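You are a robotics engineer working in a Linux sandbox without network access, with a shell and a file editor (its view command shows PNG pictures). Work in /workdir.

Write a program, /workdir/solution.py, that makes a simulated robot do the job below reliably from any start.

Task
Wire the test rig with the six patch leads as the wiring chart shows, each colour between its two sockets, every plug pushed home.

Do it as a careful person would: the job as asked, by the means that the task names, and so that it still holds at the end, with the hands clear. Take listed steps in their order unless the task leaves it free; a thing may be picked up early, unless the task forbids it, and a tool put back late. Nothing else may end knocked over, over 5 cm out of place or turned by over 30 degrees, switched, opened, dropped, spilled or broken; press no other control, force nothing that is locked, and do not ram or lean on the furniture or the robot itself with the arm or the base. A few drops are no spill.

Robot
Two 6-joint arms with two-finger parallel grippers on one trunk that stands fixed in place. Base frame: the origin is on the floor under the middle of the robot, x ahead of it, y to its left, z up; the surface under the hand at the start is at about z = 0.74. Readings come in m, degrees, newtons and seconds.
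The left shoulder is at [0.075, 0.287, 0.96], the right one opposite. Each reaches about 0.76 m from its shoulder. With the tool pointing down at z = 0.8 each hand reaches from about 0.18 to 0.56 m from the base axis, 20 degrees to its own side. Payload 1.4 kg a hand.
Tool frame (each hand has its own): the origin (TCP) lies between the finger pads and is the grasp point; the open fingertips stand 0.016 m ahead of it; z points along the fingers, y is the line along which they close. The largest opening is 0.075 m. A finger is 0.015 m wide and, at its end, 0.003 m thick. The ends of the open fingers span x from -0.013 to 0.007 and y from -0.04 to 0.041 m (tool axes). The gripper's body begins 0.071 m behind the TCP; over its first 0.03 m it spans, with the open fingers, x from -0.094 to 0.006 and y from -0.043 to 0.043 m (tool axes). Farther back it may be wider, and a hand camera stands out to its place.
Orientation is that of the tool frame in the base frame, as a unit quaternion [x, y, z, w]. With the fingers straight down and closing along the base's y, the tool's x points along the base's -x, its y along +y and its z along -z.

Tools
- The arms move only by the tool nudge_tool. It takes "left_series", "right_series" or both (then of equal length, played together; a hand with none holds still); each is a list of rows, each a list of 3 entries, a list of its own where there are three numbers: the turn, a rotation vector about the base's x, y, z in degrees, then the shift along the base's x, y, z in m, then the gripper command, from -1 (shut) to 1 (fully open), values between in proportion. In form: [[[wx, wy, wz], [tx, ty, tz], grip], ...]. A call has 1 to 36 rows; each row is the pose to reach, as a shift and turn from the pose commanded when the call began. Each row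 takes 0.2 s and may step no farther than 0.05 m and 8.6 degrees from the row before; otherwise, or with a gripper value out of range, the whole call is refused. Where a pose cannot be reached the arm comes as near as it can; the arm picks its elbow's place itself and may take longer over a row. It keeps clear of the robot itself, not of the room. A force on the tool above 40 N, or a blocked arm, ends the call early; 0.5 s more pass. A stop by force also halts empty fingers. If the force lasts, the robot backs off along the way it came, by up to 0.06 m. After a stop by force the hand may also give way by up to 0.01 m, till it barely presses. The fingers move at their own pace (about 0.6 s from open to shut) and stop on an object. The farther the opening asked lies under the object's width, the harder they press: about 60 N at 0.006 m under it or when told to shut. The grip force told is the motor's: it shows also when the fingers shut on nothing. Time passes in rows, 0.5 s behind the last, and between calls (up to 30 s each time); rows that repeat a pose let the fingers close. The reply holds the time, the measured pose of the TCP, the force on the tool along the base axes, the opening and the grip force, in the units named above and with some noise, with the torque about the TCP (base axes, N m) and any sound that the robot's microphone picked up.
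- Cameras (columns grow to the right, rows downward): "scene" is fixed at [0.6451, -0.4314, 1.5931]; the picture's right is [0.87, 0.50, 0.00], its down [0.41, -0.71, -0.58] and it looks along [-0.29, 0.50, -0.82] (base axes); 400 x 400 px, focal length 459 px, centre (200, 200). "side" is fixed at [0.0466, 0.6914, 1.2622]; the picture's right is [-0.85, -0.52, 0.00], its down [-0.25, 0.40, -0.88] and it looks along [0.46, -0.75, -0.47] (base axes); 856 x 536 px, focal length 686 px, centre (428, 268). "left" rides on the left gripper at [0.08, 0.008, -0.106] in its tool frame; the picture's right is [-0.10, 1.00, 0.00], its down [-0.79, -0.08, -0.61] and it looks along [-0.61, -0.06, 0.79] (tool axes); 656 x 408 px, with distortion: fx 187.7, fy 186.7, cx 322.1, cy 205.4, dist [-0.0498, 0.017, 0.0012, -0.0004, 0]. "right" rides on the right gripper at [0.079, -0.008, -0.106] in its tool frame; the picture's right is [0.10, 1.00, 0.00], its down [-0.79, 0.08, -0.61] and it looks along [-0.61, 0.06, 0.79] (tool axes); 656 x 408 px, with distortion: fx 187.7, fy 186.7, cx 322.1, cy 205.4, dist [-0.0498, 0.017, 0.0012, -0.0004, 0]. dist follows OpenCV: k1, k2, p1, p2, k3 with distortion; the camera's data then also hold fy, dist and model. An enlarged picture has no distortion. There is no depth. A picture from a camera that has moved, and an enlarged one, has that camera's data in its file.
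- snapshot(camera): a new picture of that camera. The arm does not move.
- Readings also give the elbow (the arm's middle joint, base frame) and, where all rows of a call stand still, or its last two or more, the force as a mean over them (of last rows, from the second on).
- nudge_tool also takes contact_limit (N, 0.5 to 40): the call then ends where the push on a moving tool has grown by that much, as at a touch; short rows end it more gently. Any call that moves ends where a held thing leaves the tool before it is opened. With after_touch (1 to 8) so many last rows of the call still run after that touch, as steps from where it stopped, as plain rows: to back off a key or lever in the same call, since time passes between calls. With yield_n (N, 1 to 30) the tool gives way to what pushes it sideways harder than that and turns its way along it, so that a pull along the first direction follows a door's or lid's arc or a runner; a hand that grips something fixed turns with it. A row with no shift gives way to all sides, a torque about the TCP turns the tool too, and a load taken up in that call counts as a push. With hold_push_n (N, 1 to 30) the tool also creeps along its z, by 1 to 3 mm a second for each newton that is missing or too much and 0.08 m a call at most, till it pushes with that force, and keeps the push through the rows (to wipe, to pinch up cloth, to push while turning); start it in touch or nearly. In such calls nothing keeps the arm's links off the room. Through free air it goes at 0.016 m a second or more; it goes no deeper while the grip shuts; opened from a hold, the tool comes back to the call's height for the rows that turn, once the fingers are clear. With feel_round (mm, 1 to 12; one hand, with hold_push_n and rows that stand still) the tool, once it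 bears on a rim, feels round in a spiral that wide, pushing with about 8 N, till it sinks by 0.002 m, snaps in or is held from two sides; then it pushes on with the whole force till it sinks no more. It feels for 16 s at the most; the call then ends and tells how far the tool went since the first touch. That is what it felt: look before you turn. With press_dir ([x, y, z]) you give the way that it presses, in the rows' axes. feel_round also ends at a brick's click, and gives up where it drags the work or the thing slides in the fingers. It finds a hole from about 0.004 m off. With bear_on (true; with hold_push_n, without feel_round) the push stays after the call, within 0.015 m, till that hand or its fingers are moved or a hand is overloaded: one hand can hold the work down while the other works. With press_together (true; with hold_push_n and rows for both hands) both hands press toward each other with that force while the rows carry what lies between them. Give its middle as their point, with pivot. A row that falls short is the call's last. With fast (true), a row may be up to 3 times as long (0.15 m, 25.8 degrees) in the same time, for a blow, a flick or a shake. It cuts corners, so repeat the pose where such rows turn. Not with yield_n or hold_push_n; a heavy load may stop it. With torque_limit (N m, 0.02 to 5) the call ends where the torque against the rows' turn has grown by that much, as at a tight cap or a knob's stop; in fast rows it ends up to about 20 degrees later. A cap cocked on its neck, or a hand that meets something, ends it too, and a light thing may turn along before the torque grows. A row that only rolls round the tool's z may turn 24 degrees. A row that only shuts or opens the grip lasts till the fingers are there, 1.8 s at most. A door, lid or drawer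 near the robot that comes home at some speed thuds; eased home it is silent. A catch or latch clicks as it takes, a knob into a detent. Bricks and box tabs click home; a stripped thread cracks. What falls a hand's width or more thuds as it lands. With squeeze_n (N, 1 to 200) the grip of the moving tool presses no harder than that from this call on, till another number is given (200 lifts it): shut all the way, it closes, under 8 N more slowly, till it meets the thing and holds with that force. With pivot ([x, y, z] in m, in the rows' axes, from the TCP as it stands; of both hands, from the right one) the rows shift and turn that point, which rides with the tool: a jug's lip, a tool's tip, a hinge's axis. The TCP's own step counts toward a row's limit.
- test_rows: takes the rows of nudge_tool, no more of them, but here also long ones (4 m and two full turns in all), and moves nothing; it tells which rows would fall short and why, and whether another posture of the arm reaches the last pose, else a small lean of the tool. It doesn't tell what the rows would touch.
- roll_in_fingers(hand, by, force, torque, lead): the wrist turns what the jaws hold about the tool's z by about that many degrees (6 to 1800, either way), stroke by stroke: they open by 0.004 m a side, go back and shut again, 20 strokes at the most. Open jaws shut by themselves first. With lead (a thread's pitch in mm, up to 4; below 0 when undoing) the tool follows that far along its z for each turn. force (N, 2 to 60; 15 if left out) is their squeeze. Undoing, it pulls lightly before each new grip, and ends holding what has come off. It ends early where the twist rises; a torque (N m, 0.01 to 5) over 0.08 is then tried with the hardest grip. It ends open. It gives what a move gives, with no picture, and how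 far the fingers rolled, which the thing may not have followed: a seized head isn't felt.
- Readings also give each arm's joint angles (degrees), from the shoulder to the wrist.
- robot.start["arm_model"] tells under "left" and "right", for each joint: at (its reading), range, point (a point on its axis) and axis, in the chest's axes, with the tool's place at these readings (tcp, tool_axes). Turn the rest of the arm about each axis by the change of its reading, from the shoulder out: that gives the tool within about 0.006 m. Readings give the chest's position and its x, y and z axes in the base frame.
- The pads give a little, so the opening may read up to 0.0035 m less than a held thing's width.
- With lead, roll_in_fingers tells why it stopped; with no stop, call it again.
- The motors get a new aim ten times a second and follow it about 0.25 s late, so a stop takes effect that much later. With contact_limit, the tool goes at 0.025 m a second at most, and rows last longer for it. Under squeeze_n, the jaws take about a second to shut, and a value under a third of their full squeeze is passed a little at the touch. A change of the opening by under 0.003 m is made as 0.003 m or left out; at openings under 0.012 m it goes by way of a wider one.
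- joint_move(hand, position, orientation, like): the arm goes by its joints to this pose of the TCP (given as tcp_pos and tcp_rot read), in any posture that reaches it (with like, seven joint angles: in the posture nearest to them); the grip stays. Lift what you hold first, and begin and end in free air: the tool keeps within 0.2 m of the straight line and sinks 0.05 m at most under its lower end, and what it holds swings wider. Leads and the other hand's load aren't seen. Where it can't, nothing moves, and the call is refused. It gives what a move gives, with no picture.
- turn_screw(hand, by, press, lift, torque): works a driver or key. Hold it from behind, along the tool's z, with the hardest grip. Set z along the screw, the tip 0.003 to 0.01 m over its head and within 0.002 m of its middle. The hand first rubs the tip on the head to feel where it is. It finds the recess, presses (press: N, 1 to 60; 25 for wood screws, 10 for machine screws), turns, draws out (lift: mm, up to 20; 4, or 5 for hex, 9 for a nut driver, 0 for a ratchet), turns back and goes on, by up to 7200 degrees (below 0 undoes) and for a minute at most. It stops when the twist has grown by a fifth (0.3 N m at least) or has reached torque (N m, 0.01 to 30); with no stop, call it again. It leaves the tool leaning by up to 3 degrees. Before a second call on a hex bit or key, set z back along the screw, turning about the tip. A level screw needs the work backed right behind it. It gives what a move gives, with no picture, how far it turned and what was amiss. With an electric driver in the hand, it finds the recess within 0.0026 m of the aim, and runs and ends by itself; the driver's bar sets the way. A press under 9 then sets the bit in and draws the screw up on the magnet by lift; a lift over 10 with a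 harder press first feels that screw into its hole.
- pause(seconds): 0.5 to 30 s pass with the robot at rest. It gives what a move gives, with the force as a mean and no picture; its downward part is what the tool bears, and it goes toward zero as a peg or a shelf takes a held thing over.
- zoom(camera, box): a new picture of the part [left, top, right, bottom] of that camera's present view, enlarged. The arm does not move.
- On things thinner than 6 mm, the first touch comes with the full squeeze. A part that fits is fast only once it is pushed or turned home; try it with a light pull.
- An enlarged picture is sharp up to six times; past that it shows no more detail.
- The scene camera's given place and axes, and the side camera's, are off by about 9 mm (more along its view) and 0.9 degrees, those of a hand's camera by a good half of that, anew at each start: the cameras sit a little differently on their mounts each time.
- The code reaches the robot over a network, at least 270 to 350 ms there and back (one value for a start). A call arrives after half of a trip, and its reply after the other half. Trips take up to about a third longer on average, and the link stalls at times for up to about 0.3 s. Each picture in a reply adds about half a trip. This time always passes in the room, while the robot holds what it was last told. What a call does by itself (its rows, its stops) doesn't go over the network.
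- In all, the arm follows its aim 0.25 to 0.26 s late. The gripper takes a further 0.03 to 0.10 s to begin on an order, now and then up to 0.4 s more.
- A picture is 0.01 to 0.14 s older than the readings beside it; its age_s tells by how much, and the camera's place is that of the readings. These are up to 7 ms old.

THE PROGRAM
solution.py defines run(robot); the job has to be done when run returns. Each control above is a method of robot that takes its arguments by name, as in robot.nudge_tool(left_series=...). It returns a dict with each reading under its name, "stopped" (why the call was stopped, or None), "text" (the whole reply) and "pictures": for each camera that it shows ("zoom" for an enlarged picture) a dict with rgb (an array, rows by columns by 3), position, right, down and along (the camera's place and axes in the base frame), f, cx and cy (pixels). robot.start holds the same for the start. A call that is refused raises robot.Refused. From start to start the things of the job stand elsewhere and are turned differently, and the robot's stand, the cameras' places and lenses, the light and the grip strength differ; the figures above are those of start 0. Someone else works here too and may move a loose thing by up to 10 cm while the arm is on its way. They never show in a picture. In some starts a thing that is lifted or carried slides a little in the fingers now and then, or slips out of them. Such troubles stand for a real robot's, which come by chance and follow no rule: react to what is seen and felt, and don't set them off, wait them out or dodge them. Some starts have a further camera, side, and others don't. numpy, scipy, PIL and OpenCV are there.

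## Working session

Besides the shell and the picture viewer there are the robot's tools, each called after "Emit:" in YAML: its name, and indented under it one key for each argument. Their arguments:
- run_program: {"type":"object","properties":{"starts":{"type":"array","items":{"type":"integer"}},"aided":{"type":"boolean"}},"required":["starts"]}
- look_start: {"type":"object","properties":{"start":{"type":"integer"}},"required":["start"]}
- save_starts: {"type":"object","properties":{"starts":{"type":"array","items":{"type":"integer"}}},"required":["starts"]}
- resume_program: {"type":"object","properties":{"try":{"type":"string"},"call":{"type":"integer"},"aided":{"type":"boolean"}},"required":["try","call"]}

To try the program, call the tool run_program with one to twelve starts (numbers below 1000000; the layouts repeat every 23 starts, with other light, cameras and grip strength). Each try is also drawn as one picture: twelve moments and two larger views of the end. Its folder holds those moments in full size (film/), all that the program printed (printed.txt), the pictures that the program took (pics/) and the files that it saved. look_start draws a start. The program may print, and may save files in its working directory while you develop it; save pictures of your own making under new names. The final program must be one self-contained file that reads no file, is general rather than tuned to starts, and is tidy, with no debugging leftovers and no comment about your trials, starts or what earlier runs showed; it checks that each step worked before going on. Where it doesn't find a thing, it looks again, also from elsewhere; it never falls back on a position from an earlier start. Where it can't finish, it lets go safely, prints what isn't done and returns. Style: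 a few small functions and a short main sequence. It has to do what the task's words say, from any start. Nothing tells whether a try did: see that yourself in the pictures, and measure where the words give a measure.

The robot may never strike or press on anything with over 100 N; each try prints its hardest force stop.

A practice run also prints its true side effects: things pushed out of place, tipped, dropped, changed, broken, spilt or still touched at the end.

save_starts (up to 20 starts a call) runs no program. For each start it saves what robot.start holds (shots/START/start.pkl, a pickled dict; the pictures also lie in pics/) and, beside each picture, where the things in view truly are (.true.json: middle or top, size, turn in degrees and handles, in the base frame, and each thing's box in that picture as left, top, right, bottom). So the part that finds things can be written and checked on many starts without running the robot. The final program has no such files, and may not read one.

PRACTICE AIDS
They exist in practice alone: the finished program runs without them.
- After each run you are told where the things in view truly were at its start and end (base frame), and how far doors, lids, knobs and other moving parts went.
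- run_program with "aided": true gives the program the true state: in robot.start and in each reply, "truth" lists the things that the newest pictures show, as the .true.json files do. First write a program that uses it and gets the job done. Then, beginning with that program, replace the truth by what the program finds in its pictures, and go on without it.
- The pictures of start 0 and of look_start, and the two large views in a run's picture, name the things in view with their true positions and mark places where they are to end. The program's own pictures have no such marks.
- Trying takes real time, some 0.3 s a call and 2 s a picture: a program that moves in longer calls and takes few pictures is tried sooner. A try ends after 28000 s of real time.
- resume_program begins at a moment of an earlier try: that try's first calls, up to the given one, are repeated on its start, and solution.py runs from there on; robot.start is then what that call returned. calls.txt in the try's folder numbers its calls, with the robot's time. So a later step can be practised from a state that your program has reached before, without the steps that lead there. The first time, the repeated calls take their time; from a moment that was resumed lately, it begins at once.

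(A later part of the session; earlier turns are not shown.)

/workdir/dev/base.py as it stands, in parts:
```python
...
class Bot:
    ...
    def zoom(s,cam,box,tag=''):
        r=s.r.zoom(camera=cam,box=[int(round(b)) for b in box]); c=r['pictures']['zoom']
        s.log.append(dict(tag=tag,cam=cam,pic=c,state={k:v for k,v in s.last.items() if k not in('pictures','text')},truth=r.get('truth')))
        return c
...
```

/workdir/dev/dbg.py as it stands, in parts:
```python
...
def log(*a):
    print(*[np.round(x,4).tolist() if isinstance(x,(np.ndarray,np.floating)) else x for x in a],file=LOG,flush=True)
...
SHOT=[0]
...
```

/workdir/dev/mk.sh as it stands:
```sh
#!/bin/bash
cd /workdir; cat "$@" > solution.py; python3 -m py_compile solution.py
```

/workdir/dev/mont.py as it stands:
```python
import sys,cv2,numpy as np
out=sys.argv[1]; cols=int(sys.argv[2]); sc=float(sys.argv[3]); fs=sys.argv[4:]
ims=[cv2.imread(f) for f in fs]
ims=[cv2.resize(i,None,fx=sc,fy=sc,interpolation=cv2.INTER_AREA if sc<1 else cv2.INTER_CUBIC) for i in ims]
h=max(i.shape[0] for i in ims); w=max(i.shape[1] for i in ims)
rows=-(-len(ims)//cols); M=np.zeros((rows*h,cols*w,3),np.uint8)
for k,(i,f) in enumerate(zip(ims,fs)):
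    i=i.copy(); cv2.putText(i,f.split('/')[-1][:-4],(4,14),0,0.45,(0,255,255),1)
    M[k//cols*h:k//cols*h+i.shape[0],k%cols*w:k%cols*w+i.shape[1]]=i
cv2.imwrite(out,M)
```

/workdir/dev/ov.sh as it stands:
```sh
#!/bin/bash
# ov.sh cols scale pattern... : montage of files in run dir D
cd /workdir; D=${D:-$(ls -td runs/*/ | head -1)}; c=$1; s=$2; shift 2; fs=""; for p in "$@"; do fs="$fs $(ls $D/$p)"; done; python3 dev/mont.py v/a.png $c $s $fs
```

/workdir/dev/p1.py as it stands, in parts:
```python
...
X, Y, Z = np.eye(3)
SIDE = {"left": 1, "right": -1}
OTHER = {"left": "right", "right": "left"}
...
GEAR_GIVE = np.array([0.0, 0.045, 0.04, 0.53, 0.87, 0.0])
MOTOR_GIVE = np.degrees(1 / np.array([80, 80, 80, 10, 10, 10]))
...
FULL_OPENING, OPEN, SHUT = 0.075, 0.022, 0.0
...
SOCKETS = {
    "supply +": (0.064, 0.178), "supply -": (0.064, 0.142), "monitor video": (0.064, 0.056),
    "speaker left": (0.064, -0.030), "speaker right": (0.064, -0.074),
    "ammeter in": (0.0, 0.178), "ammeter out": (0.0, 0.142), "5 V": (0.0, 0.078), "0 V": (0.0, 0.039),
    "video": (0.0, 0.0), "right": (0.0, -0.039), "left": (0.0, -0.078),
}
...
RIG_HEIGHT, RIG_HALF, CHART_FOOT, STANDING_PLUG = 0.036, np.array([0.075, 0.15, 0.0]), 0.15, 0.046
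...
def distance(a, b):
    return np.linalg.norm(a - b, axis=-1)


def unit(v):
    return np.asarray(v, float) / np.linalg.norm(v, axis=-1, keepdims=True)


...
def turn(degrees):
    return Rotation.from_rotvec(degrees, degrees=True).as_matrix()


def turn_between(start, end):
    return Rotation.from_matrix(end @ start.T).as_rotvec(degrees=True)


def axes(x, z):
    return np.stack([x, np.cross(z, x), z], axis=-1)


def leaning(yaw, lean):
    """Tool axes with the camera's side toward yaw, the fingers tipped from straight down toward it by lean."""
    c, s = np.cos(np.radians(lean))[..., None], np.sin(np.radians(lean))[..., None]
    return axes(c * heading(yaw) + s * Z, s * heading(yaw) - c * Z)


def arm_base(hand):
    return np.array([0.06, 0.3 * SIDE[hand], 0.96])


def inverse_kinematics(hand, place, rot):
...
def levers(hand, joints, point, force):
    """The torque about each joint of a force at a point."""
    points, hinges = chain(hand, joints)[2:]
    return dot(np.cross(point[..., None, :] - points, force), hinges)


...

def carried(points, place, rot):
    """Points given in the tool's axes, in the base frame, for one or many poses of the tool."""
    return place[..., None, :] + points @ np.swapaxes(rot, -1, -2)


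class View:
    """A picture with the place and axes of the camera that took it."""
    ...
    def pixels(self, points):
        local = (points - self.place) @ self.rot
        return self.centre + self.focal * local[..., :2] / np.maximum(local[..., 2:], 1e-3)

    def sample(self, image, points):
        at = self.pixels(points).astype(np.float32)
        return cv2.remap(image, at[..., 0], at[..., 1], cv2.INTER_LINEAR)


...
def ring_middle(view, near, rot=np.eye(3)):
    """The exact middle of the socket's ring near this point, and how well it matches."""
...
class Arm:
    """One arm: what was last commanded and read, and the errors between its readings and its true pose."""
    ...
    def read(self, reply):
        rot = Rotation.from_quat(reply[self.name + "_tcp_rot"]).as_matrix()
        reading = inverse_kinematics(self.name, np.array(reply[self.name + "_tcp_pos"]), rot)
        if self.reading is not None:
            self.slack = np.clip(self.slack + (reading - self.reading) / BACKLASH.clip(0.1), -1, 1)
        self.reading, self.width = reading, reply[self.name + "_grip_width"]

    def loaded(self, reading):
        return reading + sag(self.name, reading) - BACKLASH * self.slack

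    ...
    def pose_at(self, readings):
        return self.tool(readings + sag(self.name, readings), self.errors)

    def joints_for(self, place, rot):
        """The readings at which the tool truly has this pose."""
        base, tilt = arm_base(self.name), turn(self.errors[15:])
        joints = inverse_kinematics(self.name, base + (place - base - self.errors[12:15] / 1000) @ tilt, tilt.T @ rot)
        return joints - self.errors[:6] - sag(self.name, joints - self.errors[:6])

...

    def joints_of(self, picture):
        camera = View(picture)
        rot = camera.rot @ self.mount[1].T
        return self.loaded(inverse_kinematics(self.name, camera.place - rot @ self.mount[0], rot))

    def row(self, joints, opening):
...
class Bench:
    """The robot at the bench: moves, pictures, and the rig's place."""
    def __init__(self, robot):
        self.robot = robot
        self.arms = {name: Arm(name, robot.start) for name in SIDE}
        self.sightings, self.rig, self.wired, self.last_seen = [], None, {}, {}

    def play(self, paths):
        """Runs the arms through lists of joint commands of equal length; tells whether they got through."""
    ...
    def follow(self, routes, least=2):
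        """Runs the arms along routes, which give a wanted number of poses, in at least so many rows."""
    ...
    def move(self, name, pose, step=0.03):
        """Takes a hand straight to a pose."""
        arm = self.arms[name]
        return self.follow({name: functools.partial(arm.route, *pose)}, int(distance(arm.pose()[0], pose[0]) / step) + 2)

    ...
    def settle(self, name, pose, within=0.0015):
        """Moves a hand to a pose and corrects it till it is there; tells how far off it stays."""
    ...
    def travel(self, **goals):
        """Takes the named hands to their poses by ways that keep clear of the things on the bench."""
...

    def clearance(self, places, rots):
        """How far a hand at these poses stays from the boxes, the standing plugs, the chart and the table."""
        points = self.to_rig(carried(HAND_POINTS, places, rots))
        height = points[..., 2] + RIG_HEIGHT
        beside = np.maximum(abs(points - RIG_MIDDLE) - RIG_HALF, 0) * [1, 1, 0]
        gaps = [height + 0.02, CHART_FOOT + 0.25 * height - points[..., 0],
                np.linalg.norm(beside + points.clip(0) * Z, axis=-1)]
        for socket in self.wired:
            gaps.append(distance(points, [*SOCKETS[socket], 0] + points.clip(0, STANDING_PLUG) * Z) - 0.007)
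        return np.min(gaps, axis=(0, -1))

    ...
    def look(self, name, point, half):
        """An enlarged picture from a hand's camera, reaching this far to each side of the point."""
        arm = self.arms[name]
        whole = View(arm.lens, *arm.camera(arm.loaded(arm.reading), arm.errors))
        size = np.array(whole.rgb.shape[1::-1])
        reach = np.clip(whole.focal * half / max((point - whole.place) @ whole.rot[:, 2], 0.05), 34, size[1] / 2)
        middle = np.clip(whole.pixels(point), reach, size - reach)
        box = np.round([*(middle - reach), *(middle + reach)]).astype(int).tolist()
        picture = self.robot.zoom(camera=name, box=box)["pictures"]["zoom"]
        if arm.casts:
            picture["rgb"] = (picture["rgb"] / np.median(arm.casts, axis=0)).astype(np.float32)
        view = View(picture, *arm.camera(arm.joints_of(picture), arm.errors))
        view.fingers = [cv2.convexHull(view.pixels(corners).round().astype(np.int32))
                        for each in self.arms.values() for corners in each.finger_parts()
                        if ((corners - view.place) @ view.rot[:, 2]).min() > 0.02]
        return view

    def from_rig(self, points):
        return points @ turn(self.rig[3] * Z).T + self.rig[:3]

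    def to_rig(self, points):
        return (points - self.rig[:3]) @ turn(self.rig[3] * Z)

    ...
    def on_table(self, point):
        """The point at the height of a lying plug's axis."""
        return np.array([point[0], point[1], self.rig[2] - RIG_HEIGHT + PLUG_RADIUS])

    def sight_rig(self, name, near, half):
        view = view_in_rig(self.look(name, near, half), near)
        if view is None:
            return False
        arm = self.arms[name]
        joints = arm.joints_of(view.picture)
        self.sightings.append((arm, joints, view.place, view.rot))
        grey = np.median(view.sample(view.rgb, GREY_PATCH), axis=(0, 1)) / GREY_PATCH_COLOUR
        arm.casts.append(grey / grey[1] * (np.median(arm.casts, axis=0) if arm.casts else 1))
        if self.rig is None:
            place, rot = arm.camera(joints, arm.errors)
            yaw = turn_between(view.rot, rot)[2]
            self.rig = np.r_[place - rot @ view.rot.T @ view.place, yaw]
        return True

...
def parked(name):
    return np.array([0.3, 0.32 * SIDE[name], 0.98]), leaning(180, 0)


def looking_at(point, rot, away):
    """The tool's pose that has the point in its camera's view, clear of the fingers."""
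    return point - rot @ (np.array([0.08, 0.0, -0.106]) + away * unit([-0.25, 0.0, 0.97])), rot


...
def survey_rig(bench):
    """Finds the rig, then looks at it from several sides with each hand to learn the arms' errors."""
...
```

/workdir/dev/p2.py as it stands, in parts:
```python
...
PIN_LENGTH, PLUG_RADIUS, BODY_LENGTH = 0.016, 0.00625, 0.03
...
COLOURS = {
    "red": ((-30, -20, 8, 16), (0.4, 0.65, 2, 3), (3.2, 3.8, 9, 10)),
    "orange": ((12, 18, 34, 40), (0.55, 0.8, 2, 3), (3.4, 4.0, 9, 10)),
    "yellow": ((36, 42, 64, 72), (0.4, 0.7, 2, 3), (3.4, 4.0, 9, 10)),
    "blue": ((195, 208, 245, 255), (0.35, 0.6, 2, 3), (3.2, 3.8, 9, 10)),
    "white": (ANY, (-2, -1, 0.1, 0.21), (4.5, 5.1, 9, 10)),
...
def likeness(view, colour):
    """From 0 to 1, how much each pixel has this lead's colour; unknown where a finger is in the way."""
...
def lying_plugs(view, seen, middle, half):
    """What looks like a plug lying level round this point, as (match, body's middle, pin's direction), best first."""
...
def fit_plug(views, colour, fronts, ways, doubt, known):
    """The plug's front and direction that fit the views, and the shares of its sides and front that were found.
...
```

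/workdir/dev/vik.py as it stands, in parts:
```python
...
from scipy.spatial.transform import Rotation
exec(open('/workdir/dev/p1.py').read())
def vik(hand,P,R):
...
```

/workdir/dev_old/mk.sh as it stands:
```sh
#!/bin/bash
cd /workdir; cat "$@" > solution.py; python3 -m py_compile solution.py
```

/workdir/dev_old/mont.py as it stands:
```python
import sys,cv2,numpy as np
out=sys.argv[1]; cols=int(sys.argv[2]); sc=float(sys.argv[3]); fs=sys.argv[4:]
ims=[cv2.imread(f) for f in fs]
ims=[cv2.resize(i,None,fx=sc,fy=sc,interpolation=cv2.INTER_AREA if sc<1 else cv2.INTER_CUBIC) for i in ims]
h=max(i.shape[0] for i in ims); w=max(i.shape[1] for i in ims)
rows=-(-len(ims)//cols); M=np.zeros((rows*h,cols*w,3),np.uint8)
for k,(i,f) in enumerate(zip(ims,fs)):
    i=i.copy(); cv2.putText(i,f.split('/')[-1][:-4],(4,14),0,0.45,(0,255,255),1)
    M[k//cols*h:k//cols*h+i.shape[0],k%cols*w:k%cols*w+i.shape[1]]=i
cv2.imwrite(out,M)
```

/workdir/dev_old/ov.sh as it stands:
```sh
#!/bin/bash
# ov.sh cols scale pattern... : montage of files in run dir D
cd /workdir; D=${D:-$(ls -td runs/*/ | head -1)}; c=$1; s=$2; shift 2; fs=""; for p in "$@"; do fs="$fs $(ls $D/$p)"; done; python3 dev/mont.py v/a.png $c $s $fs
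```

```bash
cd /workdir; python3 - <<'E'
s=open('/workdir/dev/p1.py').read()
def rep(a,b):
    global s
    assert s.count(a)==1,a
    s=s.replace(a,b)
rep('''    def joints_of(self, picture):
        camera = View(picture)
        rot = camera.rot @ self.mount[1].T
        return self.loaded(inverse_kinematics(self.name, camera.place - rot @ self.mount[0], rot))
''','''    def view(self, picture):
        """The picture with the camera's true pose; the camera's given pose serves as a new reading."""
        camera = View(picture)
        rot = camera.rot @ self.mount[1].T
        self.reading = inverse_kinematics(self.name, camera.place - rot @ self.mount[0], rot)
        return View(picture, *self.camera(self.loaded(self.reading), self.errors))

    def holds(self):
        """Whether the fingers are shut on a plug's body."""
        return self.opening == SHUT and 0.008 < self.width < 0.0135
''')
rep("        view = View(picture, *arm.camera(arm.joints_of(picture), arm.errors))\n","        view = arm.view(picture)\n")
rep("        joints = arm.joints_of(view.picture)\n","        joints = arm.loaded(arm.reading)\n")
rep('''    def sample(self''','''    def relative(self, place, rot):
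        """This view in the axes of a tool at this pose."""
        view = View(self.picture, (self.place - place) @ rot, rot.T @ self.rot)
        view.fingers = self.fingers
        return view

    def at_level(self, points, level):
        """Where the lines of sight through the points reach this height."""
        rays = points - self.place
        return self.place + rays * (level - self.place[2]) / rays[..., 2:]

    def sample(self''')
rep('''    def clearance(self''','''    def bring(self, name, pose):
        """Takes a hand to a pose, with the other one out of its way."""
        other = OTHER[name]
        if distance(self.arms[other].pose()[0], parked(other)[0]) > 0.03:
            self.travel(**{other: parked(other)})
        return self.travel(**{name: pose})

    def strain(self, name, places, rots, margin=12, gap=0.03):
        """0 for poses with this margin at the joints and this gap round the hand; 1 or more for those with none."""
        return (np.maximum(1 - self.arms[name].margin(places, rots) / margin, 0) ** 2
                + np.maximum(1 - self.clearance(places, rots) / gap, 0) ** 2)

    def clearance(self''')
rep('''def carried(''','''def choices(*ranges):
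    """All combinations of the ranges' values, as one array for each range."""
    return [each.ravel() for each in np.meshgrid(*ranges)]


def carried(''')
open('/workdir/dev/p1.py','w').write(s)
E
cat > dev/p3.py <<'E'


# ---------------------------------------------------------------- picking plugs up and laying them down

# A lying plug's axis passes through this point of the tool, so far behind the body's front.
PAD, REAR_GRIP = np.array([0.001, 0.0, 0.011]), 0.0245
HOVER = 0.06 * Z


class Setback(Exception):
    """A step did not work."""


def require(condition, otherwise):
    if not condition:
        raise Setback(otherwise)


def slant(way):
    """How many degrees a direction in the tool's axes points from the fingers toward the camera's side."""
    return np.degrees(np.arctan2(way[..., 0], way[..., 2]))


def look_round(bench, name, spot):
    """A wide picture of the table round a spot, from the named hand if the spot is on its side."""
    name = name if spot[1] * SIDE[name] > -0.1 else OTHER[name]
    yaw, lean = choices(range(120, 241, 15), range(-30, 16, 5))
    places, rots = looking_at(spot, leaning(yaw, lean), 0.32)
    best = np.argmin(bench.strain(name, places, rots, gap=0.08) + abs(lean - 10) / 200 + abs(yaw - 180) / 1000)
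    bench.bring(name, (places[best], rots[best]))
    return bench.look(name, spot, 0.16)


def loose_plugs(bench, view, colour, spot, half):
    """What looks like a plug of this colour round the spot and is not one that stands in a socket."""
    standing = [view.at_level(bench.socket(socket) + 0.015 * Z, spot[2]) for socket, each in bench.wired.items()
                if each == colour]
    return [(match, middle, way) for match, middle, way in lying_plugs(view, likeness(view, colour), spot, half)
            if all(distance(middle, each) > 0.02 for each in standing) and bench.to_rig(middle)[0] < CHART_FOOT + 0.05]


def table_spots(bench):
    return [bench.on_table((x, y)) for y in (0.0, -0.28, 0.28) for x in (0.3, 0.52)]


def survey_table(bench):
    """Notes roughly where each lead lies."""
    best = {}
    for spot in table_spots(bench):
        view = look_round(bench, "left" if spot[1] > 0 else "right", spot)
        for colour in COLOURS:
            plugs = loose_plugs(bench, view, colour, spot, 0.2)[:4]
            log('table', spot, colour, [(round(m, 2), p[:2].round(3).tolist()) for m, p, w in plugs])  #D
            for (match, middle, way), (other_match, other, other_way) in itertools.product(plugs, plugs):
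                score = match + other_match * (0 < distance(middle, other) < 0.06 and way @ other_way > 0.8)
                if score > best.get(colour, 0):
                    best[colour], bench.last_seen[colour] = score, bench.on_table((middle + other * (score > match)) / (1 + (score > match)))
    log(bench.last_seen)  #D


def best_grasp(bench, name, front, way):
    """The strain and the pose of the best hold on a plug's rear that leaves its front free."""
    about, lean = choices((0, 180), range(-35, 16, 5))
    rots = leaning(np.degrees(np.arctan2(way[1], way[0])) + about, lean)
    places, slants = front - REAR_GRIP * way - rots @ PAD, slant(way @ rots)
    cost = (bench.strain(name, places, rots, gap=0.008) + bench.strain(name, places + HOVER, rots) + abs(lean) / 400
            + np.maximum(slants - 95, 0) / 20 + np.maximum(-62 - slants, 0) / 20)
    return cost.min(), (places[cost.argmin()], rots[cost.argmin()])


def locate(bench, views, colour, near):
    """A loose plug's front and direction from two close views; it may lie raised or tilted."""
    fronts, ways, doubt = [], [], []
    rise, tilt, slide, flip = (each[:, None] for each in choices(np.arange(-4, 56, 2) / 1000, range(-20, 71, 10),
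                                                                 np.arange(-6, 7, 2) / 1000, (1, -1)))
    for view in views:
        for _, middle, way in loose_plugs(bench, view, colour, near, 0.06)[:2]:
            ways.append(turn(tilt * flip * unit(np.cross(way, middle - view.place))) @ way * flip)
            fronts.append(view.at_level(middle, middle[2] + rise) + (BODY_LENGTH / 2 + slide) * ways[-1])
            doubt.append((abs(rise) * 2 + abs(tilt) / 500 + 3 * distance(middle, near))[:, 0])
    require(fronts, "the plug is not where it was seen")

    def on_the_table(front, way):
        return 0.7 * np.arcsinh([(front[2] - near[2]) / 0.001, way[2] / 0.05])

    front, way, sides, end = fit_plug(views, colour, *map(np.concatenate, (fronts, ways, doubt)), on_the_table)
    log('  located', front, way, 'up', front[2] - near[2], sides, end)  #D
    require(sides > 0.55 and end > 0.3, "what was seen is no plug")
    return front, way


def pick(bench, name, colour, middle, way):
    """Takes a close look at what seemed a plug, and picks it up by its rear."""
    arm = bench.arms[name]
    arm.opening = OPEN
    place, rot = best_grasp(bench, name, middle + BODY_LENGTH / 2 * way, way)[1]
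    asides = place + HOVER + np.outer((0.07, -0.07), rot[:, 1])
    views = []
    for viewpoint in (asides[bench.strain(name, asides, np.array([rot, rot]), 30, 0.06).argmin()], place + HOVER):
        bench.bring(name, (viewpoint, rot))
        views.append(bench.look(name, middle, 0.055))
    front, way = locate(bench, views, colour, middle)
    bench.last_seen[colour] = bench.on_table(front)
    cost, (place, rot) = best_grasp(bench, name, front, way)
    log('  grasp', name, cost, place, slant(way @ rot))  #D
    require(cost < 1.5, "the plug is out of reach")
    if np.linalg.norm(turn_between(arm.pose()[1], rot)) > 20 or distance(arm.pose()[0], place + HOVER) > 0.025:
        bench.travel(**{name: (place + HOVER, rot)})
    bench.settle(name, (place + 0.014 * Z, rot), 0.002)
    bench.move(name, (place, rot), 0.005)
    bench.grip(name, SHUT)
    log('  shut', bench.reply['time'], (arm.pose()[0] - place) * 1000, arm.width)  #D
    place, rot = arm.pose()
    arm.plug = (front - place) @ rot * [1, 0, 1], unit(way @ rot * [1, 0, 1])
    if not arm.holds():
        bench.grip(name, OPEN)
    bench.shift(name, HOVER)
    require(arm.holds(), "the fingers missed the plug")


def lay_down(bench, name, taker):
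    """Lays the held plug on the table before the rig, where the taker can pick it up."""
    arm = bench.arms[name]
    front, way = arm.plug
    lean = np.clip(np.sign(slant(way)) * 90 - slant(way), -35, 15)
    options = []
    for x, y, yaw in itertools.product((-0.2, -0.16, -0.12), np.arange(-0.2, 0.21, 0.04), range(90, 271, 15)):
        rot = leaning(yaw, lean)
        spot = bench.on_table((max(bench.rig[0] + x, 0.27), y))
        lowest = min((rot @ point)[2] for point in (front + PIN_LENGTH * way + 0.004 * Z @ rot, front, PAD))
        place = spot - rot @ front * [1, 1, 0] - (lowest - 0.002) * Z
        cost = bench.strain(name, place, rot, gap=0.015) + bench.strain(name, place + HOVER, rot)
        if cost < 0.3:
            cost += best_grasp(bench, taker, spot, unit(rot @ way * [1, 1, 0]))[0]
            options.append((cost + abs(y - 0.12 * SIDE[taker]) + abs(x + 0.16) + abs(yaw - 180) / 1000, spot, place, rot))
    _, spot, place, rot = min(options, key=lambda option: option[0])
    log('  lay down', name, _, spot, rot @ way)  #D
    bench.bring(name, (place + HOVER, rot))
    bench.move(name, (place, rot), 0.015)
    bench.grip(name, OPEN)
    bench.shift(name, HOVER)
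    return spot


def fetch(bench, name, colour):
    """Finds a loose plug of this colour and picks it up, with the named hand if that reaches it; tells the hand."""
    last = bench.last_seen.get(colour, table_spots(bench)[0])
    for spot in [last] + sorted(table_spots(bench), key=lambda spot: distance(spot, last)):
        view = look_round(bench, name, spot)
        options = [(best_grasp(bench, hand, middle + BODY_LENGTH / 2 * way, way)[0] + 0.6 * (hand != name) - 3 * match,
                    hand, middle, way) for match, middle, way in loose_plugs(bench, view, colour, spot, 0.2)[:4] for hand in SIDE
                   if all(distance(middle, each) > 0.012 for each in bench.false_plugs)]
        log('  options', [(round(c, 2), h, m[:2].round(3).tolist(), w[:2].round(1).tolist()) for c, h, m, w in options])  #D
        if options:
            _, hand, middle, way = min(options, key=lambda option: option[0])
            bench.false_plugs.append(middle)
            pick(bench, hand, colour, middle, way)
            bench.false_plugs.clear()
            return hand
    bench.false_plugs.clear()
    raise Setback("no loose plug was found")


# ---------------------------------------------------------------- turning a plug in the fingers

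def end_on(degrees):
    """The hold for plugging in, with this slant: the body's front and the pin's direction in the tool's axes."""
    way = turn(np.multiply.outer(degrees, Y)) @ Z
    return np.array([0.001, 0.0, 0.016]) + 0.013 * way, way


def measure_held(arm, colour, views, twists):
    """Finds from views, given in the tool's axes, how the plug lies in the fingers; tells whether it was seen."""
    front, way = arm.plug
    grip, across = front - 0.02 * way, np.cross(Y, way)
    twist, slide, shift = choices(twists, range(-10, 11), range(-5, 6))
    ways = turn(np.outer(twist, Y)) @ way
    fronts = grip + (0.02 + slide[:, None] / 1000) * ways + np.outer(shift / 1000, across)

    def as_expected(found, found_way):
        moved = 1000 * (found - 0.02 * found_way - grip)
        return [150 * found[1], 30 * found_way[1], np.arcsinh(moved @ across), 0.3 * np.arcsinh(moved @ way),
                np.arcsinh(20 * found_way @ across)]

    *plug, sides, end = fit_plug(views, colour, fronts, ways, abs(twist) / 150 + abs(slide) / 100 + abs(shift) / 40, as_expected)
    log('  held', (plug[0] - front) * 1000, 'slant', round(slant(way), 1), round(slant(plug[1]), 1), 'y', plug[1][1], sides, end)  #D
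    if end > 0.3:
        arm.plug = plug
    return end > 0.3


def look_at_held(bench, name, camera):
    """A picture of the plug in the named hand, in that hand's axes."""
    arm = bench.arms[name]
    return bench.look(camera, carried(arm.plug[0], *arm.pose())[0], 0.04).relative(*arm.pose())


def vise(pose, plug, side):
    """The helping hand's pose that grips, from this side, the front of a plug held by a hand at this pose."""
    front, way = plug
    rot = axes(-way, unit(side * (Y - way * way[..., 1:2])))
    return pose[0] + (pose[1] @ (front - rot @ [-0.002, 0.0, 0.011])[..., None])[..., 0], pose[1] @ rot


def backed(pose, length):
    return pose[0] - length * pose[1][..., 2], pose[1]


def meeting(bench, name, hold, near):
    """A pose for the holding hand at which the other can take the plug and turn it, and the side it comes from."""
    arm, helper = bench.arms[name], bench.arms[OTHER[name]]
    yaw, pitch, roll = (each[:, None] for each in choices(range(-40, 41, 10), range(105, 161, 9), range(-170, 181, 10)))
    rots = turn(yaw * Z) @ turn(pitch * Y) @ turn(roll * Z)
    spots = np.column_stack(choices(np.arange(0.28, 0.47, 0.03), np.arange(-0.2, 0.21, 0.04), (0.87, 0.9)))
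    best = (np.inf,)
    for spot in sorted(spots, key=lambda spot: distance(spot, near)):
        if 4 * distance(spot, near) > best[0]:
            break
        for side in (1, -1):
            pose = spot + 0 * rots[:, 0], rots
            grips = [vise(pose, plug, side) for plug in (arm.plug, hold)]
            margin = np.min([arm.margin(*pose)] + [helper.margin(*backed(grip, back)) for grip in grips for back in (0, 0.05)], axis=0)
            keep = np.argsort(-margin)[:80]
            gap = np.min([bench.clearance(places[keep], turns[keep]) for places, turns in [pose] + grips], axis=0)
            cost = (np.maximum(1 - margin[keep] / 15, 0) ** 2 + np.maximum(1 - gap / 0.07, 0) ** 2) * 3 + 4 * distance(spot, near)
            best = min(best, (cost.min(), (spot, rots[keep[cost.argmin()]]), side), key=lambda option: option[0])
    log('  meeting', best[0], near, best[1][0], best[1][1][:, 2], best[2])  #D
    return best[1:]


def rolling(pose, start, hold, side, count):
    """The helping hand's poses that turn a plug about its rear from one hold to another."""
    parts = np.arange(1, count + 1)[:, None] / count
    ways = turn(parts * (slant(hold[1]) - slant(start[1])) * Y) @ start[1]
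    rears = (1 - parts) * (start[0] - 0.025 * start[1]) + parts * (hold[0] - 0.025 * hold[1])
    return vise(pose, (rears + (0.025 + 0.006 * np.sin(np.pi * parts)) * ways, ways), side)


def regrip(bench, name, colour, hold, near):
    """The other hand holds the plug by its front and turns it, so that this hand can take it end-on."""
    arm, helper = bench.arms[name], bench.arms[OTHER[name]]
    pose, side = meeting(bench, name, hold, near)
    helper.opening = OPEN
    bench.bring(name, pose)
    bench.travel(**{helper.name: backed(vise(pose, arm.plug, side), 0.05)})
    require(arm.holds(), "the plug slipped out")
    measure_held(arm, colour, [look_at_held(bench, name, camera) for camera in SIDE], range(-32, 33, 4))
    error = bench.settle(helper.name, vise(arm.pose(), arm.plug, side))
    place, rot = arm.pose()
    helper.plug = (place + rot @ arm.plug[0] - helper.pose()[0]) @ helper.pose()[1] * [1, 0, 1], -X
    bench.grip(helper.name, SHUT)
    log('  vise', bench.reply['time'], error, helper.plug[0], helper.width); scene(bench, pose[0], 0.3)  #D
    require(helper.holds(), "the helping hand missed the plug")
    bench.grip(name, 0.028)
    bench.follow({helper.name: functools.partial(rolling, arm.pose(), arm.plug, hold, side)}, 10)
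    rot = vise(arm.pose(), hold, side)[1]
    error = bench.settle(helper.name, (carried(hold[0], *arm.pose())[0] - rot @ helper.plug[0], rot))
    arm.plug = (carried(helper.plug[0], *helper.pose())[0] - arm.pose()[0]) @ arm.pose()[1] * [1, 0, 1], hold[1]
    bench.grip(name, SHUT)
    log('  regrip', bench.reply['time'], error, (arm.plug[0] - hold[0]) * 1000, arm.width)  #D
    require(arm.holds(), "the plug was missed in changing the grip")
    bench.grip(helper.name, OPEN)
    bench.move(helper.name, backed(helper.pose(), 0.05))


# ---------------------------------------------------------------- plugging in

FIRST_PUSH, FULL_PUSH = 11, 33


def stance(bench, name, socket):
    """The cost, the plug's slant and the hand's heading for plugging into this socket with this hand."""
    hole = bench.socket(socket)
    degrees, yaw = choices(range(20, 46, 5), range(110, 251, 10))
    rots = leaning(yaw, -degrees)
    places = hole - (rots @ end_on(degrees)[0][..., None])[..., 0]
    facing = np.degrees(np.arctan2(*(hole - arm_base(name))[1::-1])) + 180
    cost = (bench.strain(name, places, rots, gap=0.006) + 2 * bench.strain(name, places + 0.08 * Z, rots, 14)
            + (degrees - 20) / 60 + abs(yaw - facing) / 300 + abs(yaw - 180 - bench.rig[3]) / 600)
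    return cost.min(), degrees[cost.argmin()], yaw[cost.argmin()]


def upright(arm, yaw, tip):
    """The tool's pose that has the held plug upright with its pin's tip at this point."""
    front, way = arm.plug
    rot = leaning(yaw, -slant(way)) @ turn(np.degrees(way[1]) * np.cross(Y, way))
    return tip - rot @ (front + PIN_LENGTH * way), rot


def push(bench, name, yaw, hole, depth, force):
    """Presses down with this force on a plug whose pin is about this deep; tells how deep it is then."""
    arm = bench.arms[name]
    joints = arm.joints_for(*upright(arm, yaw, hole - depth * Z))
    command = joints + levers(name, joints, hole, -force * Z) * (MOTOR_GIVE + GEAR_GIVE)
    rows = int(abs(command - arm.command).max() / 1.2) + 3
    bench.play({name: list(np.linspace(arm.command, command, rows)[1:]) + [command] * 2})
    place, rot = arm.pose_at(arm.reading - GEAR_GIVE * (arm.command - arm.reading) / MOTOR_GIVE)
    tip = place + rot @ (arm.plug[0] + PIN_LENGTH * arm.plug[1])
    log('  push', bench.reply['time'], force, (tip - hole) @ turn(yaw * Z) * 1000, bench.reply[name + '_force'], arm.width)  #D
    return hole[2] - tip[2]


def enter(bench, name, colour, socket, yaw):
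    """Aims the pin at the socket's ring as the hand's camera sees both, and sets it in; tells where the hole is."""
    arm, hole = bench.arms[name], bench.socket(socket)
    bench.bring(name, upright(arm, yaw, hole + HOVER))
    views = [look_at_held(bench, name, name)]
    for ahead, aside in ((0, 0), (3, 0), (-3, 0), (0, 2.5), (0, -2.5), (6, 0), (-6, 0)):
        require(arm.holds(), "the plug slipped out")
        bench.move(name, upright(arm, yaw, hole + 0.014 * Z), 0.015)
        view = bench.look(name, hole + 0.01 * Z, 0.04)
        measure_held(arm, colour, views + [view.relative(*arm.pose())], (0,))
        ring, match = ring_middle(view, hole)
        log('  ring', (ring - hole) * 1000, match)  #D
        hole, views = ring if match > 0.75 else hole, []
        aim = hole + turn(yaw * Z) @ [ahead / 1000, aside / 1000, 0]
        error = bench.settle(name, upright(arm, yaw, aim + 0.003 * Z), 0.0012)
        bench.move(name, upright(arm, yaw, aim - 0.004 * Z), 0.003)
        log('  down', error, (carried(arm.plug[0] + PIN_LENGTH * arm.plug[1], *arm.pose())[0] - hole) @ turn(yaw * Z) * 1000)  #D
        if push(bench, name, yaw, aim, 0.006, FIRST_PUSH) > 0.004:
            return aim, hole
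        scene(bench, hole, 0.04)  #D
        push(bench, name, yaw, aim, 0, 0)
    raise Setback("the pin did not find the socket")


def gap_under(bench, name, colour, hole):
    """How far the body of the plug in this socket stands above the box, or None if no plug is seen there."""
    view = bench.look(name, hole + 0.008 * Z, 0.035)
    gaps = np.arange(-2, 14) / 1000

    def on_axis(front, way):
        return np.r_[3000 * (front - hole)[:2], 100 * way[:2]]

    front, _, sides, end = fit_plug([view], colour, hole + np.outer(gaps, Z), np.outer(0 * gaps - 1, Z), 10 * abs(gaps), on_axis)
    log('  gap', (front - hole) * 1000, sides, end)  #D
    return front[2] - hole[2] if end > 0.3 else None


def press_home(bench, name, colour, yaw, aim, hole):
    """Pushes the plug home, lets go of it, and looks whether it sits on the box."""
    for extra in (0, 3):
        bench.grip(name, SHUT) if extra else None
        depth = push(bench, name, yaw, aim, PIN_LENGTH, FULL_PUSH + extra)
        push(bench, name, yaw, aim, depth, 0)
        require(depth > 0.009, "the plug does not go in")
        bench.grip(name, OPEN)
        gap = gap_under(bench, name, colour, hole)
        if gap is None or gap < 0.0015:
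            break
    bench.shift(name, 0.08 * Z, 0.02)
E
cat > dev/p4.py <<'E'


# ---------------------------------------------------------------- the job

WIRING = {
    "yellow": ("video", "monitor video"), "black": ("0 V", "supply -"), "blue": ("right", "speaker right"),
    "white": ("left", "speaker left"), "orange": ("5 V", "ammeter out"), "red": ("ammeter in", "supply +"),
}


def connect(bench, colour, socket):
    """Puts a loose plug of this colour into the socket."""
    side = "left" if bench.last_seen.get(colour, Y)[1] > 0 else "right"
    name = min(SIDE, key=lambda hand: stance(bench, hand, socket)[0] + 0.15 * (hand != side))
    _, degrees, yaw = stance(bench, name, socket)
    log('==', bench.reply['time'], colour, socket, name, _, degrees, yaw, bench.socket(socket))  #D
    hand = fetch(bench, name, colour)
    if hand != name:
        bench.last_seen[colour] = lay_down(bench, hand, name)
        require(fetch(bench, name, colour) == name, "the plug is out of reach")
    near = bench.socket(socket) * [1, 1, 0] + [-0.16, 0, 0.88]
    regrip(bench, name, colour, end_on(degrees), near)
    bench.last_seen[colour] = bench.on_table(bench.arms[name].pose()[0])
    press_home(bench, name, colour, yaw, *enter(bench, name, colour, socket, yaw))
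    bench.wired[socket] = colour
    scene(bench, bench.socket(socket) - 0.06 * X, 0.25)  #D


def let_go(bench):
    """After a setback: frees the hands, laying down what one of them holds."""
    holders = [name for name, arm in bench.arms.items() if arm.opening == SHUT and arm.width > 0.002]
    for name, arm in bench.arms.items():
        if name not in holders[:1]:
            bench.grip(name, OPEN)
            bench.move(name, backed(arm.pose(), 0.04))
    for name in holders[:1]:
        lay_down(bench, name, name)


def wire(bench, colour, socket):
    for _ in range(4):
        try:
            return connect(bench, colour, socket)
        except Setback as setback:
            print(f"{colour} plug for {socket}: {setback}")
            log('SETBACK', bench.reply['time'], setback); scene(bench, bench.from_rig(-0.08 * X), 0.3)  #D
            let_go(bench)
E
cat >> dev/dbg.py <<'E'

def scene(b,point,half):
    v=View(b.robot.start['pictures']['scene']); size=np.array(v.rgb.shape[1::-1]); r=np.clip(v.focal*half/((point-v.place)@v.rot[:,2]),20,size[1]/2); m=np.clip(v.pixels(point),r,size-r)
    im=b.robot.zoom(camera='scene',box=np.round([*(m-r),*(m+r)]).astype(int).tolist())['pictures']['zoom']['rgb']
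    SHOT[0]+=1; cv2.imwrite('o%03d_scene.jpg'%SHOT[0],im[...,::-1])
CALLS=[0]
class Counted:
    def __init__(s,r): s.r=r; s.start=r.start; s.Refused=r.Refused
    def __getattr__(s,n):
        f=getattr(s.r,n)
        def g(**k): CALLS[0]+=1; return f(**k)
        return g
def save(b,tag):
    d={k:v for k,v in b.__dict__.items() if k!='robot'}; pickle.dump((d_plain(d),b.robot.start['pictures'],CALLS[0]),open(f'state_{CALLS[0]}.pkl','wb')); log('STATE',CALLS[0],tag)
def d_plain(d):
    d=dict(d); d['arms']={n:a.__dict__ for n,a in d['arms'].items()}; d['sightings']=[(s[0].name,)+s[1:] for s in d['sightings']]; return d
def load(robot,fn):
    d,pics,CALLS[0]=pickle.load(open(fn,'rb')); robot.start['pictures']=pics
    b=Bench.__new__(Bench); arms={}
    for n,x in d['arms'].items(): arms[n]=Arm.__new__(Arm); arms[n].__dict__.update(x)
    b.__dict__.update(d); b.arms=arms; b.robot=robot; b.sightings=[(arms[s[0]],)+s[1:] for s in d['sightings']]
    return b
E
sed -i 's/self.sightings, self.rig, self.wired, self.last_seen = \[\], None, {}, {}/self.sightings, self.rig, self.wired, self.last_seen, self.false_plugs = [], None, {}, {}, []/' dev/p1.py
cat > dev/m.py <<'E'
def run(robot):
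    robot=Counted(robot); np.set_printoptions(suppress=True,precision=3,linewidth=200)
    b=Bench(robot); log('calib',survey_rig(b),b.rig); survey_table(b); save(b,'surveyed')
    for colour in list(WIRING)[:1]:
        for socket in WIRING[colour]:
            wire(b,colour,socket); save(b,socket)
E
dev/mk.sh dev/p1.py dev/p2.py dev/p3.py dev/p4.py dev/dbg.py dev/m.py; python3 - <<'E'
import os,pickle,time
os.chdir('/tmp'); exec(open('/workdir/solution.py').read())
class R: start=pickle.load(open('/workdir/shots/0/start.pkl','rb'))
b=Bench(R); b.rig=pickle.load(open('/workdir/runs/010_start0/bench.pkl','rb'))['rig']; print(b.rig)
for s in SOCKETS: print(s,[np.round(stance(b,n,s),2).tolist() for n in SIDE])
c,p=best_grasp(b,'right',b.on_table((0.45,-0.25)),X); print(c,p)
b.arms['right'].plug=((b.on_table((0.45,-0.25))-p[0])@p[1],X@p[1]); t=time.time()
print(meeting(b,'right',end_on(25),np.array([0.33,-0.1,0.88])),time.time()-t)
a=b.arms['right']; a.plug=(np.array([0.005,0,0.028]),unit([0.4,0.05,0.9])); print(upright(a,170,np.zeros(3))[1]@a.plug[1])
E
```

```text
[ 0.44216323 -0.06340847  0.77805678 -0.23355959]
supply + [[0.04, 20.0, 160.0], [0.33, 35.0, 220.0]]
supply - [[0.05, 20.0, 160.0], [0.23, 30.0, 220.0]]
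monitor video [[0.09, 20.0, 150.0], [0.06, 20.0, 210.0]]
speaker left [[0.32, 35.0, 140.0], [0.05, 20.0, 200.0]]
speaker right [[0.41, 40.0, 140.0], [0.03, 20.0, 200.0]]
ammeter in [[0.05, 20.0, 160.0], [0.18, 25.0, 230.0]]
ammeter out [[0.05, 20.0, 150.0], [0.08, 20.0, 220.0]]
5 V [[0.07, 20.0, 150.0], [0.07, 20.0, 220.0]]
0 V [[0.07, 20.0, 140.0], [0.07, 20.0, 210.0]]
video [[0.08, 20.0, 140.0], [0.06, 20.0, 210.0]]
right [[0.17, 25.0, 140.0], [0.06, 20.0, 200.0]]
left [[0.25, 30.0, 130.0], [0.04, 20.0, 200.0]]
0.075 (array([ 0.42086603, -0.25      ,  0.75833306]), array([[-8.66025404e-01,  1.22464680e-16,  5.00000000e-01],
       [ 1.06057524e-16,  1.00000000e+00, -6.12323400e-17],
       [-5.00000000e-01,  0.00000000e+00, -8.66025404e-01]]))
((array([ 0.34, -0.08,  0.87]), array([[ 0.12940952, -0.22414387,  0.96592583],
       [-0.8660254 , -0.5       ,  0.        ],
       [ 0.48296291, -0.8365163 , -0.25881905]])), 1) 0.03529930114746094
[ 1.51004480e-05  8.56388963e-05 -9.99999996e-01]
```

Emit:
run_program:
  starts: [0]
  aided: true

```text
start 0: the program ran to its end; ended at 256 s after 135 calls; force stops 0; side effects: none; picture: runs/018_start0/film.png
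truly, at the start (base frame, m): red patch lead middle [0.254, -0.335, 0.742]; red plug middle [0.354, -0.288, 0.746], turned 124.0 degrees; red plug middle [0.335, -0.259, 0.746], turned 124.0 degrees; orange patch lead middle [0.279, 0.238, 0.742]; orange plug middle [0.39, 0.243, 0.746], turned 101.0 degrees; orange plug middle [0.383, 0.276, 0.746], turned 101.0 degrees; black patch lead middle [0.371, -0.047, 0.744]; black plug middle [0.353, 0.063, 0.746], turned -157.0 degrees; black plug middle [0.322, 0.049, 0.746], turned -157.0 degrees; yellow patch lead middle [0.298, -0.048, 0.742]; yellow plug middle [0.319, -0.157, 0.746], turned 20.0 degrees; yellow plug middle [0.351, -0.145, 0.746], turned 20.0 degrees; white patch lead middle [0.397, 0.208, 0.742]; white plug middle [0.501, 0.18, 0.746], turned 78.0 degrees; white plug middle [0.508, 0.214, 0.746], turned 78.0 degrees; blue patch lead middle [0.347, -0.213, 0.742]
truly, at the end (base frame, m): red patch lead middle [0.254, -0.335, 0.742]; red plug middle [0.354, -0.288, 0.746], turned 124.0 degrees; red plug middle [0.335, -0.259, 0.746], turned 124.0 degrees; orange patch lead middle [0.279, 0.238, 0.742]; orange plug middle [0.39, 0.243, 0.746], turned 101.0 degrees; orange plug middle [0.383, 0.276, 0.746], turned 101.0 degrees; black patch lead middle [0.371, -0.047, 0.744]; black plug middle [0.353, 0.063, 0.746], turned -157.0 degrees; black plug middle [0.322, 0.049, 0.746], turned -157.0 degrees; yellow patch lead middle [0.511, -0.032, 0.799]; yellow plug middle [0.448, -0.06, 0.783], turned -36.0 degrees; yellow plug middle [0.512, -0.004, 0.783], turned 48.0 degrees; white patch lead middle [0.397, 0.208, 0.742]; white plug middle [0.501, 0.18, 0.746], turned 78.0 degrees; white plug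 middle [0.508, 0.214, 0.746], turned 78.0 degrees; blue patch lead middle [0.347, -0.213, 0.742]
```

```bash
cd /workdir; cut -c1-230 runs/018_start0/log.txt | grep -v '\[\]$'; D=runs/018_start0 dev/ov.sh 4 0.55 'o0*.jpg'
```

```text
calib 0.7518 [0.4432, -0.0632, 0.7769, -0.2104]
table [0.3, 0.0, 0.7472] orange [(np.float32(0.47), [0.411, 0.079])]
table [0.3, 0.0, 0.7472] yellow [(np.float32(0.87), [0.312, -0.153]), (np.float32(0.87), [0.344, -0.142])]
table [0.3, 0.0, 0.7472] white [(np.float32(0.67), [0.491, 0.181]), (np.float32(0.51), [0.202, 0.065]), (np.float32(0.46), [0.202, 0.021])]
table [0.3, 0.0, 0.7472] black [(np.float32(0.76), [0.321, 0.04]), (np.float32(0.76), [0.352, 0.053]), (np.float32(0.59), [0.409, -0.045]), (np.float32(0.56), [0.409, 0.024])]
table [0.52, 0.0, 0.7472] white [(np.float32(0.81), [0.492, 0.18]), (np.float32(0.59), [0.399, 0.125]), (np.float32(0.57), [0.402, 0.047]), (np.float32(0.49), [0.399, 0.084])]
table [0.52, 0.0, 0.7472] black [(np.float32(0.59), [0.493, 0.127]), (np.float32(0.57), [0.498, 0.066]), (np.float32(0.56), [0.492, 0.075]), (np.float32(0.56), [0.491, 0.012])]
table [0.3, -0.28, 0.7472] red [(np.float32(0.82), [0.322, -0.266]), (np.float32(0.81), [0.34, -0.295])]
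table [0.3, -0.28, 0.7472] yellow [(np.float32(0.89), [0.309, -0.151]), (np.float32(0.88), [0.341, -0.14])]
table [0.3, -0.28, 0.7472] blue [(np.float32(0.68), [0.439, -0.21])]
table [0.3, -0.28, 0.7472] white [(np.float32(0.62), [0.293, -0.34]), (np.float32(0.59), [0.25, -0.34]), (np.float32(0.54), [0.229, -0.34]), (np.float32(0.53), [0.346, -0.34])]
table [0.3, -0.28, 0.7472] black [(np.float32(0.54), [0.16, -0.117]), (np.float32(0.54), [0.415, -0.156]), (np.float32(0.51), [0.187, -0.337]), (np.float32(0.49), [0.469, -0.156])]
table [0.52, -0.28, 0.7472] blue [(np.float32(0.84), [0.445, -0.212]), (np.float32(0.83), [0.441, -0.245])]
table [0.52, -0.28, 0.7472] white [(np.float32(0.63), [0.42, -0.341]), (np.float32(0.56), [0.643, -0.083]), (np.float32(0.55), [0.421, -0.359]), (np.float32(0.54), [0.4, -0.158])]
table [0.52, -0.28, 0.7472] black [(np.float32(0.63), [0.417, -0.157]), (np.float32(0.6), [0.488, -0.15]), (np.float32(0.54), [0.459, -0.157]), (np.float32(0.51), [0.487, -0.124])]
table [0.3, 0.28, 0.7472] orange [(np.float32(0.75), [0.372, 0.271]), (np.float32(0.74), [0.379, 0.238]), (np.float32(0.46), [0.411, 0.116])]
table [0.3, 0.28, 0.7472] blue [(np.float32(0.58), [0.355, 0.4]), (np.float32(0.57), [0.348, 0.386])]
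table [0.3, 0.28, 0.7472] white [(np.float32(0.67), [0.482, 0.179]), (np.float32(0.61), [0.199, 0.436]), (np.float32(0.54), [0.201, 0.199]), (np.float32(0.52), [0.201, 0.248])]
table [0.3, 0.28, 0.7472] black [(np.float32(0.58), [0.354, 0.327]), (np.float32(0.49), [0.489, 0.128]), (np.float32(0.48), [0.471, 0.332]), (np.float32(0.46), [0.464, 0.393])]
table [0.52, 0.28, 0.7472] white [(np.float32(0.85), [0.498, 0.211]), (np.float32(0.85), [0.491, 0.178]), (np.float32(0.61), [0.6, 0.456]), (np.float32(0.61), [0.6, 0.474])]
table [0.52, 0.28, 0.7472] black [(np.float32(0.62), [0.432, 0.459]), (np.float32(0.6), [0.489, 0.119]), (np.float32(0.57), [0.523, 0.395]), (np.float32(0.56), [0.523, 0.336])]
{'orange': array([0.376, 0.255, 0.747]), 'yellow': array([ 0.325, -0.146,  0.747]), 'white': array([0.494, 0.195, 0.747]), 'black': array([0.337, 0.046, 0.747]), 'red': array([ 0.331, -0.281,  0.747]), 'blue': array([ 0.443, -0.22
STATE 47 surveyed
== 97.3 yellow video right 0.0561 20 210 [0.4432, -0.0632, 0.7769]
  options [(np.float64(-2.01), 'left', [0.31, -0.153], [0.3, -0.9]), (np.float64(-2.68), 'right', [0.31, -0.153], [0.3, -0.9]), (np.float64(-2.0), 'left', [0.342, -0.14], [0.3, -0.9]), (np.float64(-2.68), 'right', [0.342, -0.14], 
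  located [0.3158, -0.1652, 0.747] [0.3385, -0.9409, 0.0062] up -0.0002 1.0 0.9375
  grasp right 0.0 [0.3072, -0.1412, 0.7578] 90.3535
  shut 118.3 [-0.0542, -0.3471, -0.1897] 0.0105
  meeting 0.0793 [0.2832, -0.0632, 0.88] [0.28, -0.08, 0.87] [0.9135, 0.0, -0.4067] 1
NOTE 123.0 None ["right hand out of reach, approached as far as the arm can: row 9 (row 9: the arm would meet the robot's body; short by 0.009 m and 7.0 degrees)"]
  held [-0.373, 0.2047, 0.7223] slant 90.4 89.4 y 0.0029 0.5625 0.5625
  vise 133.5 [0.0005] [-0.001, -0.0, 0.0125] 0.0105
  regrip 144.1 [0.0018] [-1.729, 0.0, -0.0177] 0.0107
  held [-0.8477, 0.0579, -1.8041] slant 20.0 19.8 y -0.0002 0.0833 1.0
  ring [0.0779, -1.0973, 0.0] 0.919700026512146
  down [0.0022] [1.9012, -0.4159, -1.838]
  push 164.4 11 [0.7599, -1.3417, -7.2709] [1.0, 0.3, 11.1] 0.0107
NOTE 167.3 None ['heard: snap']
  push 167.3 33 [3.7245, -1.9882, -19.7314] [1.4, 0.2, 31.9] 0.0107
  push 170.6 0 [2.3146, -1.5837, -13.2823] [-2.3, -1.7, 5.1] 0.0107
  gap [-0.0938, 0.1332, 0.7991] 0.25 1.0
STATE 91 video
== 175.0 yellow monitor video right 0.061 20 210 [0.5074, -0.0074, 0.7769]
  options [(np.float64(-0.79), 'left', [0.367, -0.11], [-0.8, -0.6]), (np.float64(-1.39), 'right', [0.367, -0.11], [-0.8, -0.6])]
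  located [0.356, -0.1213, 0.7527] [-0.6003, -0.6849, -0.4129] up 0.0055 1.0 1.0
  grasp right 0.0625 [0.3682, -0.1073, 0.7732] 90.6117
  shut 198.8 [-2.1638, -1.1845, -2.4679] 0.0109
  meeting 0.0578 [0.3474, -0.0074, 0.88] [0.34, 0.0, 0.87] [0.9135, 0.0, -0.4067] 1
  held [-0.2775, 0.3329, 2.7761] slant 89.9 89.2 y -0.0005 0.5625 1.0
  vise 213.4 [0.0005] [-0.0015, -0.0, 0.0114] 0.0107
  regrip 223.8 [0.0019] [-0.7187, 0.0, 1.6219] 0.0107
  held [-0.0384, 0.2375, 0.4639] slant 20.0 19.7 y 0.0002 0.25 0.875
  ring [-0.1416, -0.544, 0.0] 0.9387000203132629
  down [0.002] [0.4554, 0.5681, -1.38]
  push 244.5 11 [-0.9084, -1.0331, -8.771] [4.1, 2.8, 11.0] 0.0107
NOTE 247.6 None ['heard: snap']
  push 247.6 33 [2.0886, -2.0489, -21.909] [0.7, 0.7, 31.0] 0.0107
  push 251.3 0 [1.1299, -0.4364, -14.3561] [3.5, 2.8, 4.6] 0.0107
  gap [-0.0665, 0.1088, 0.104] 0.5417 1.0
STATE 135 monitor video
```

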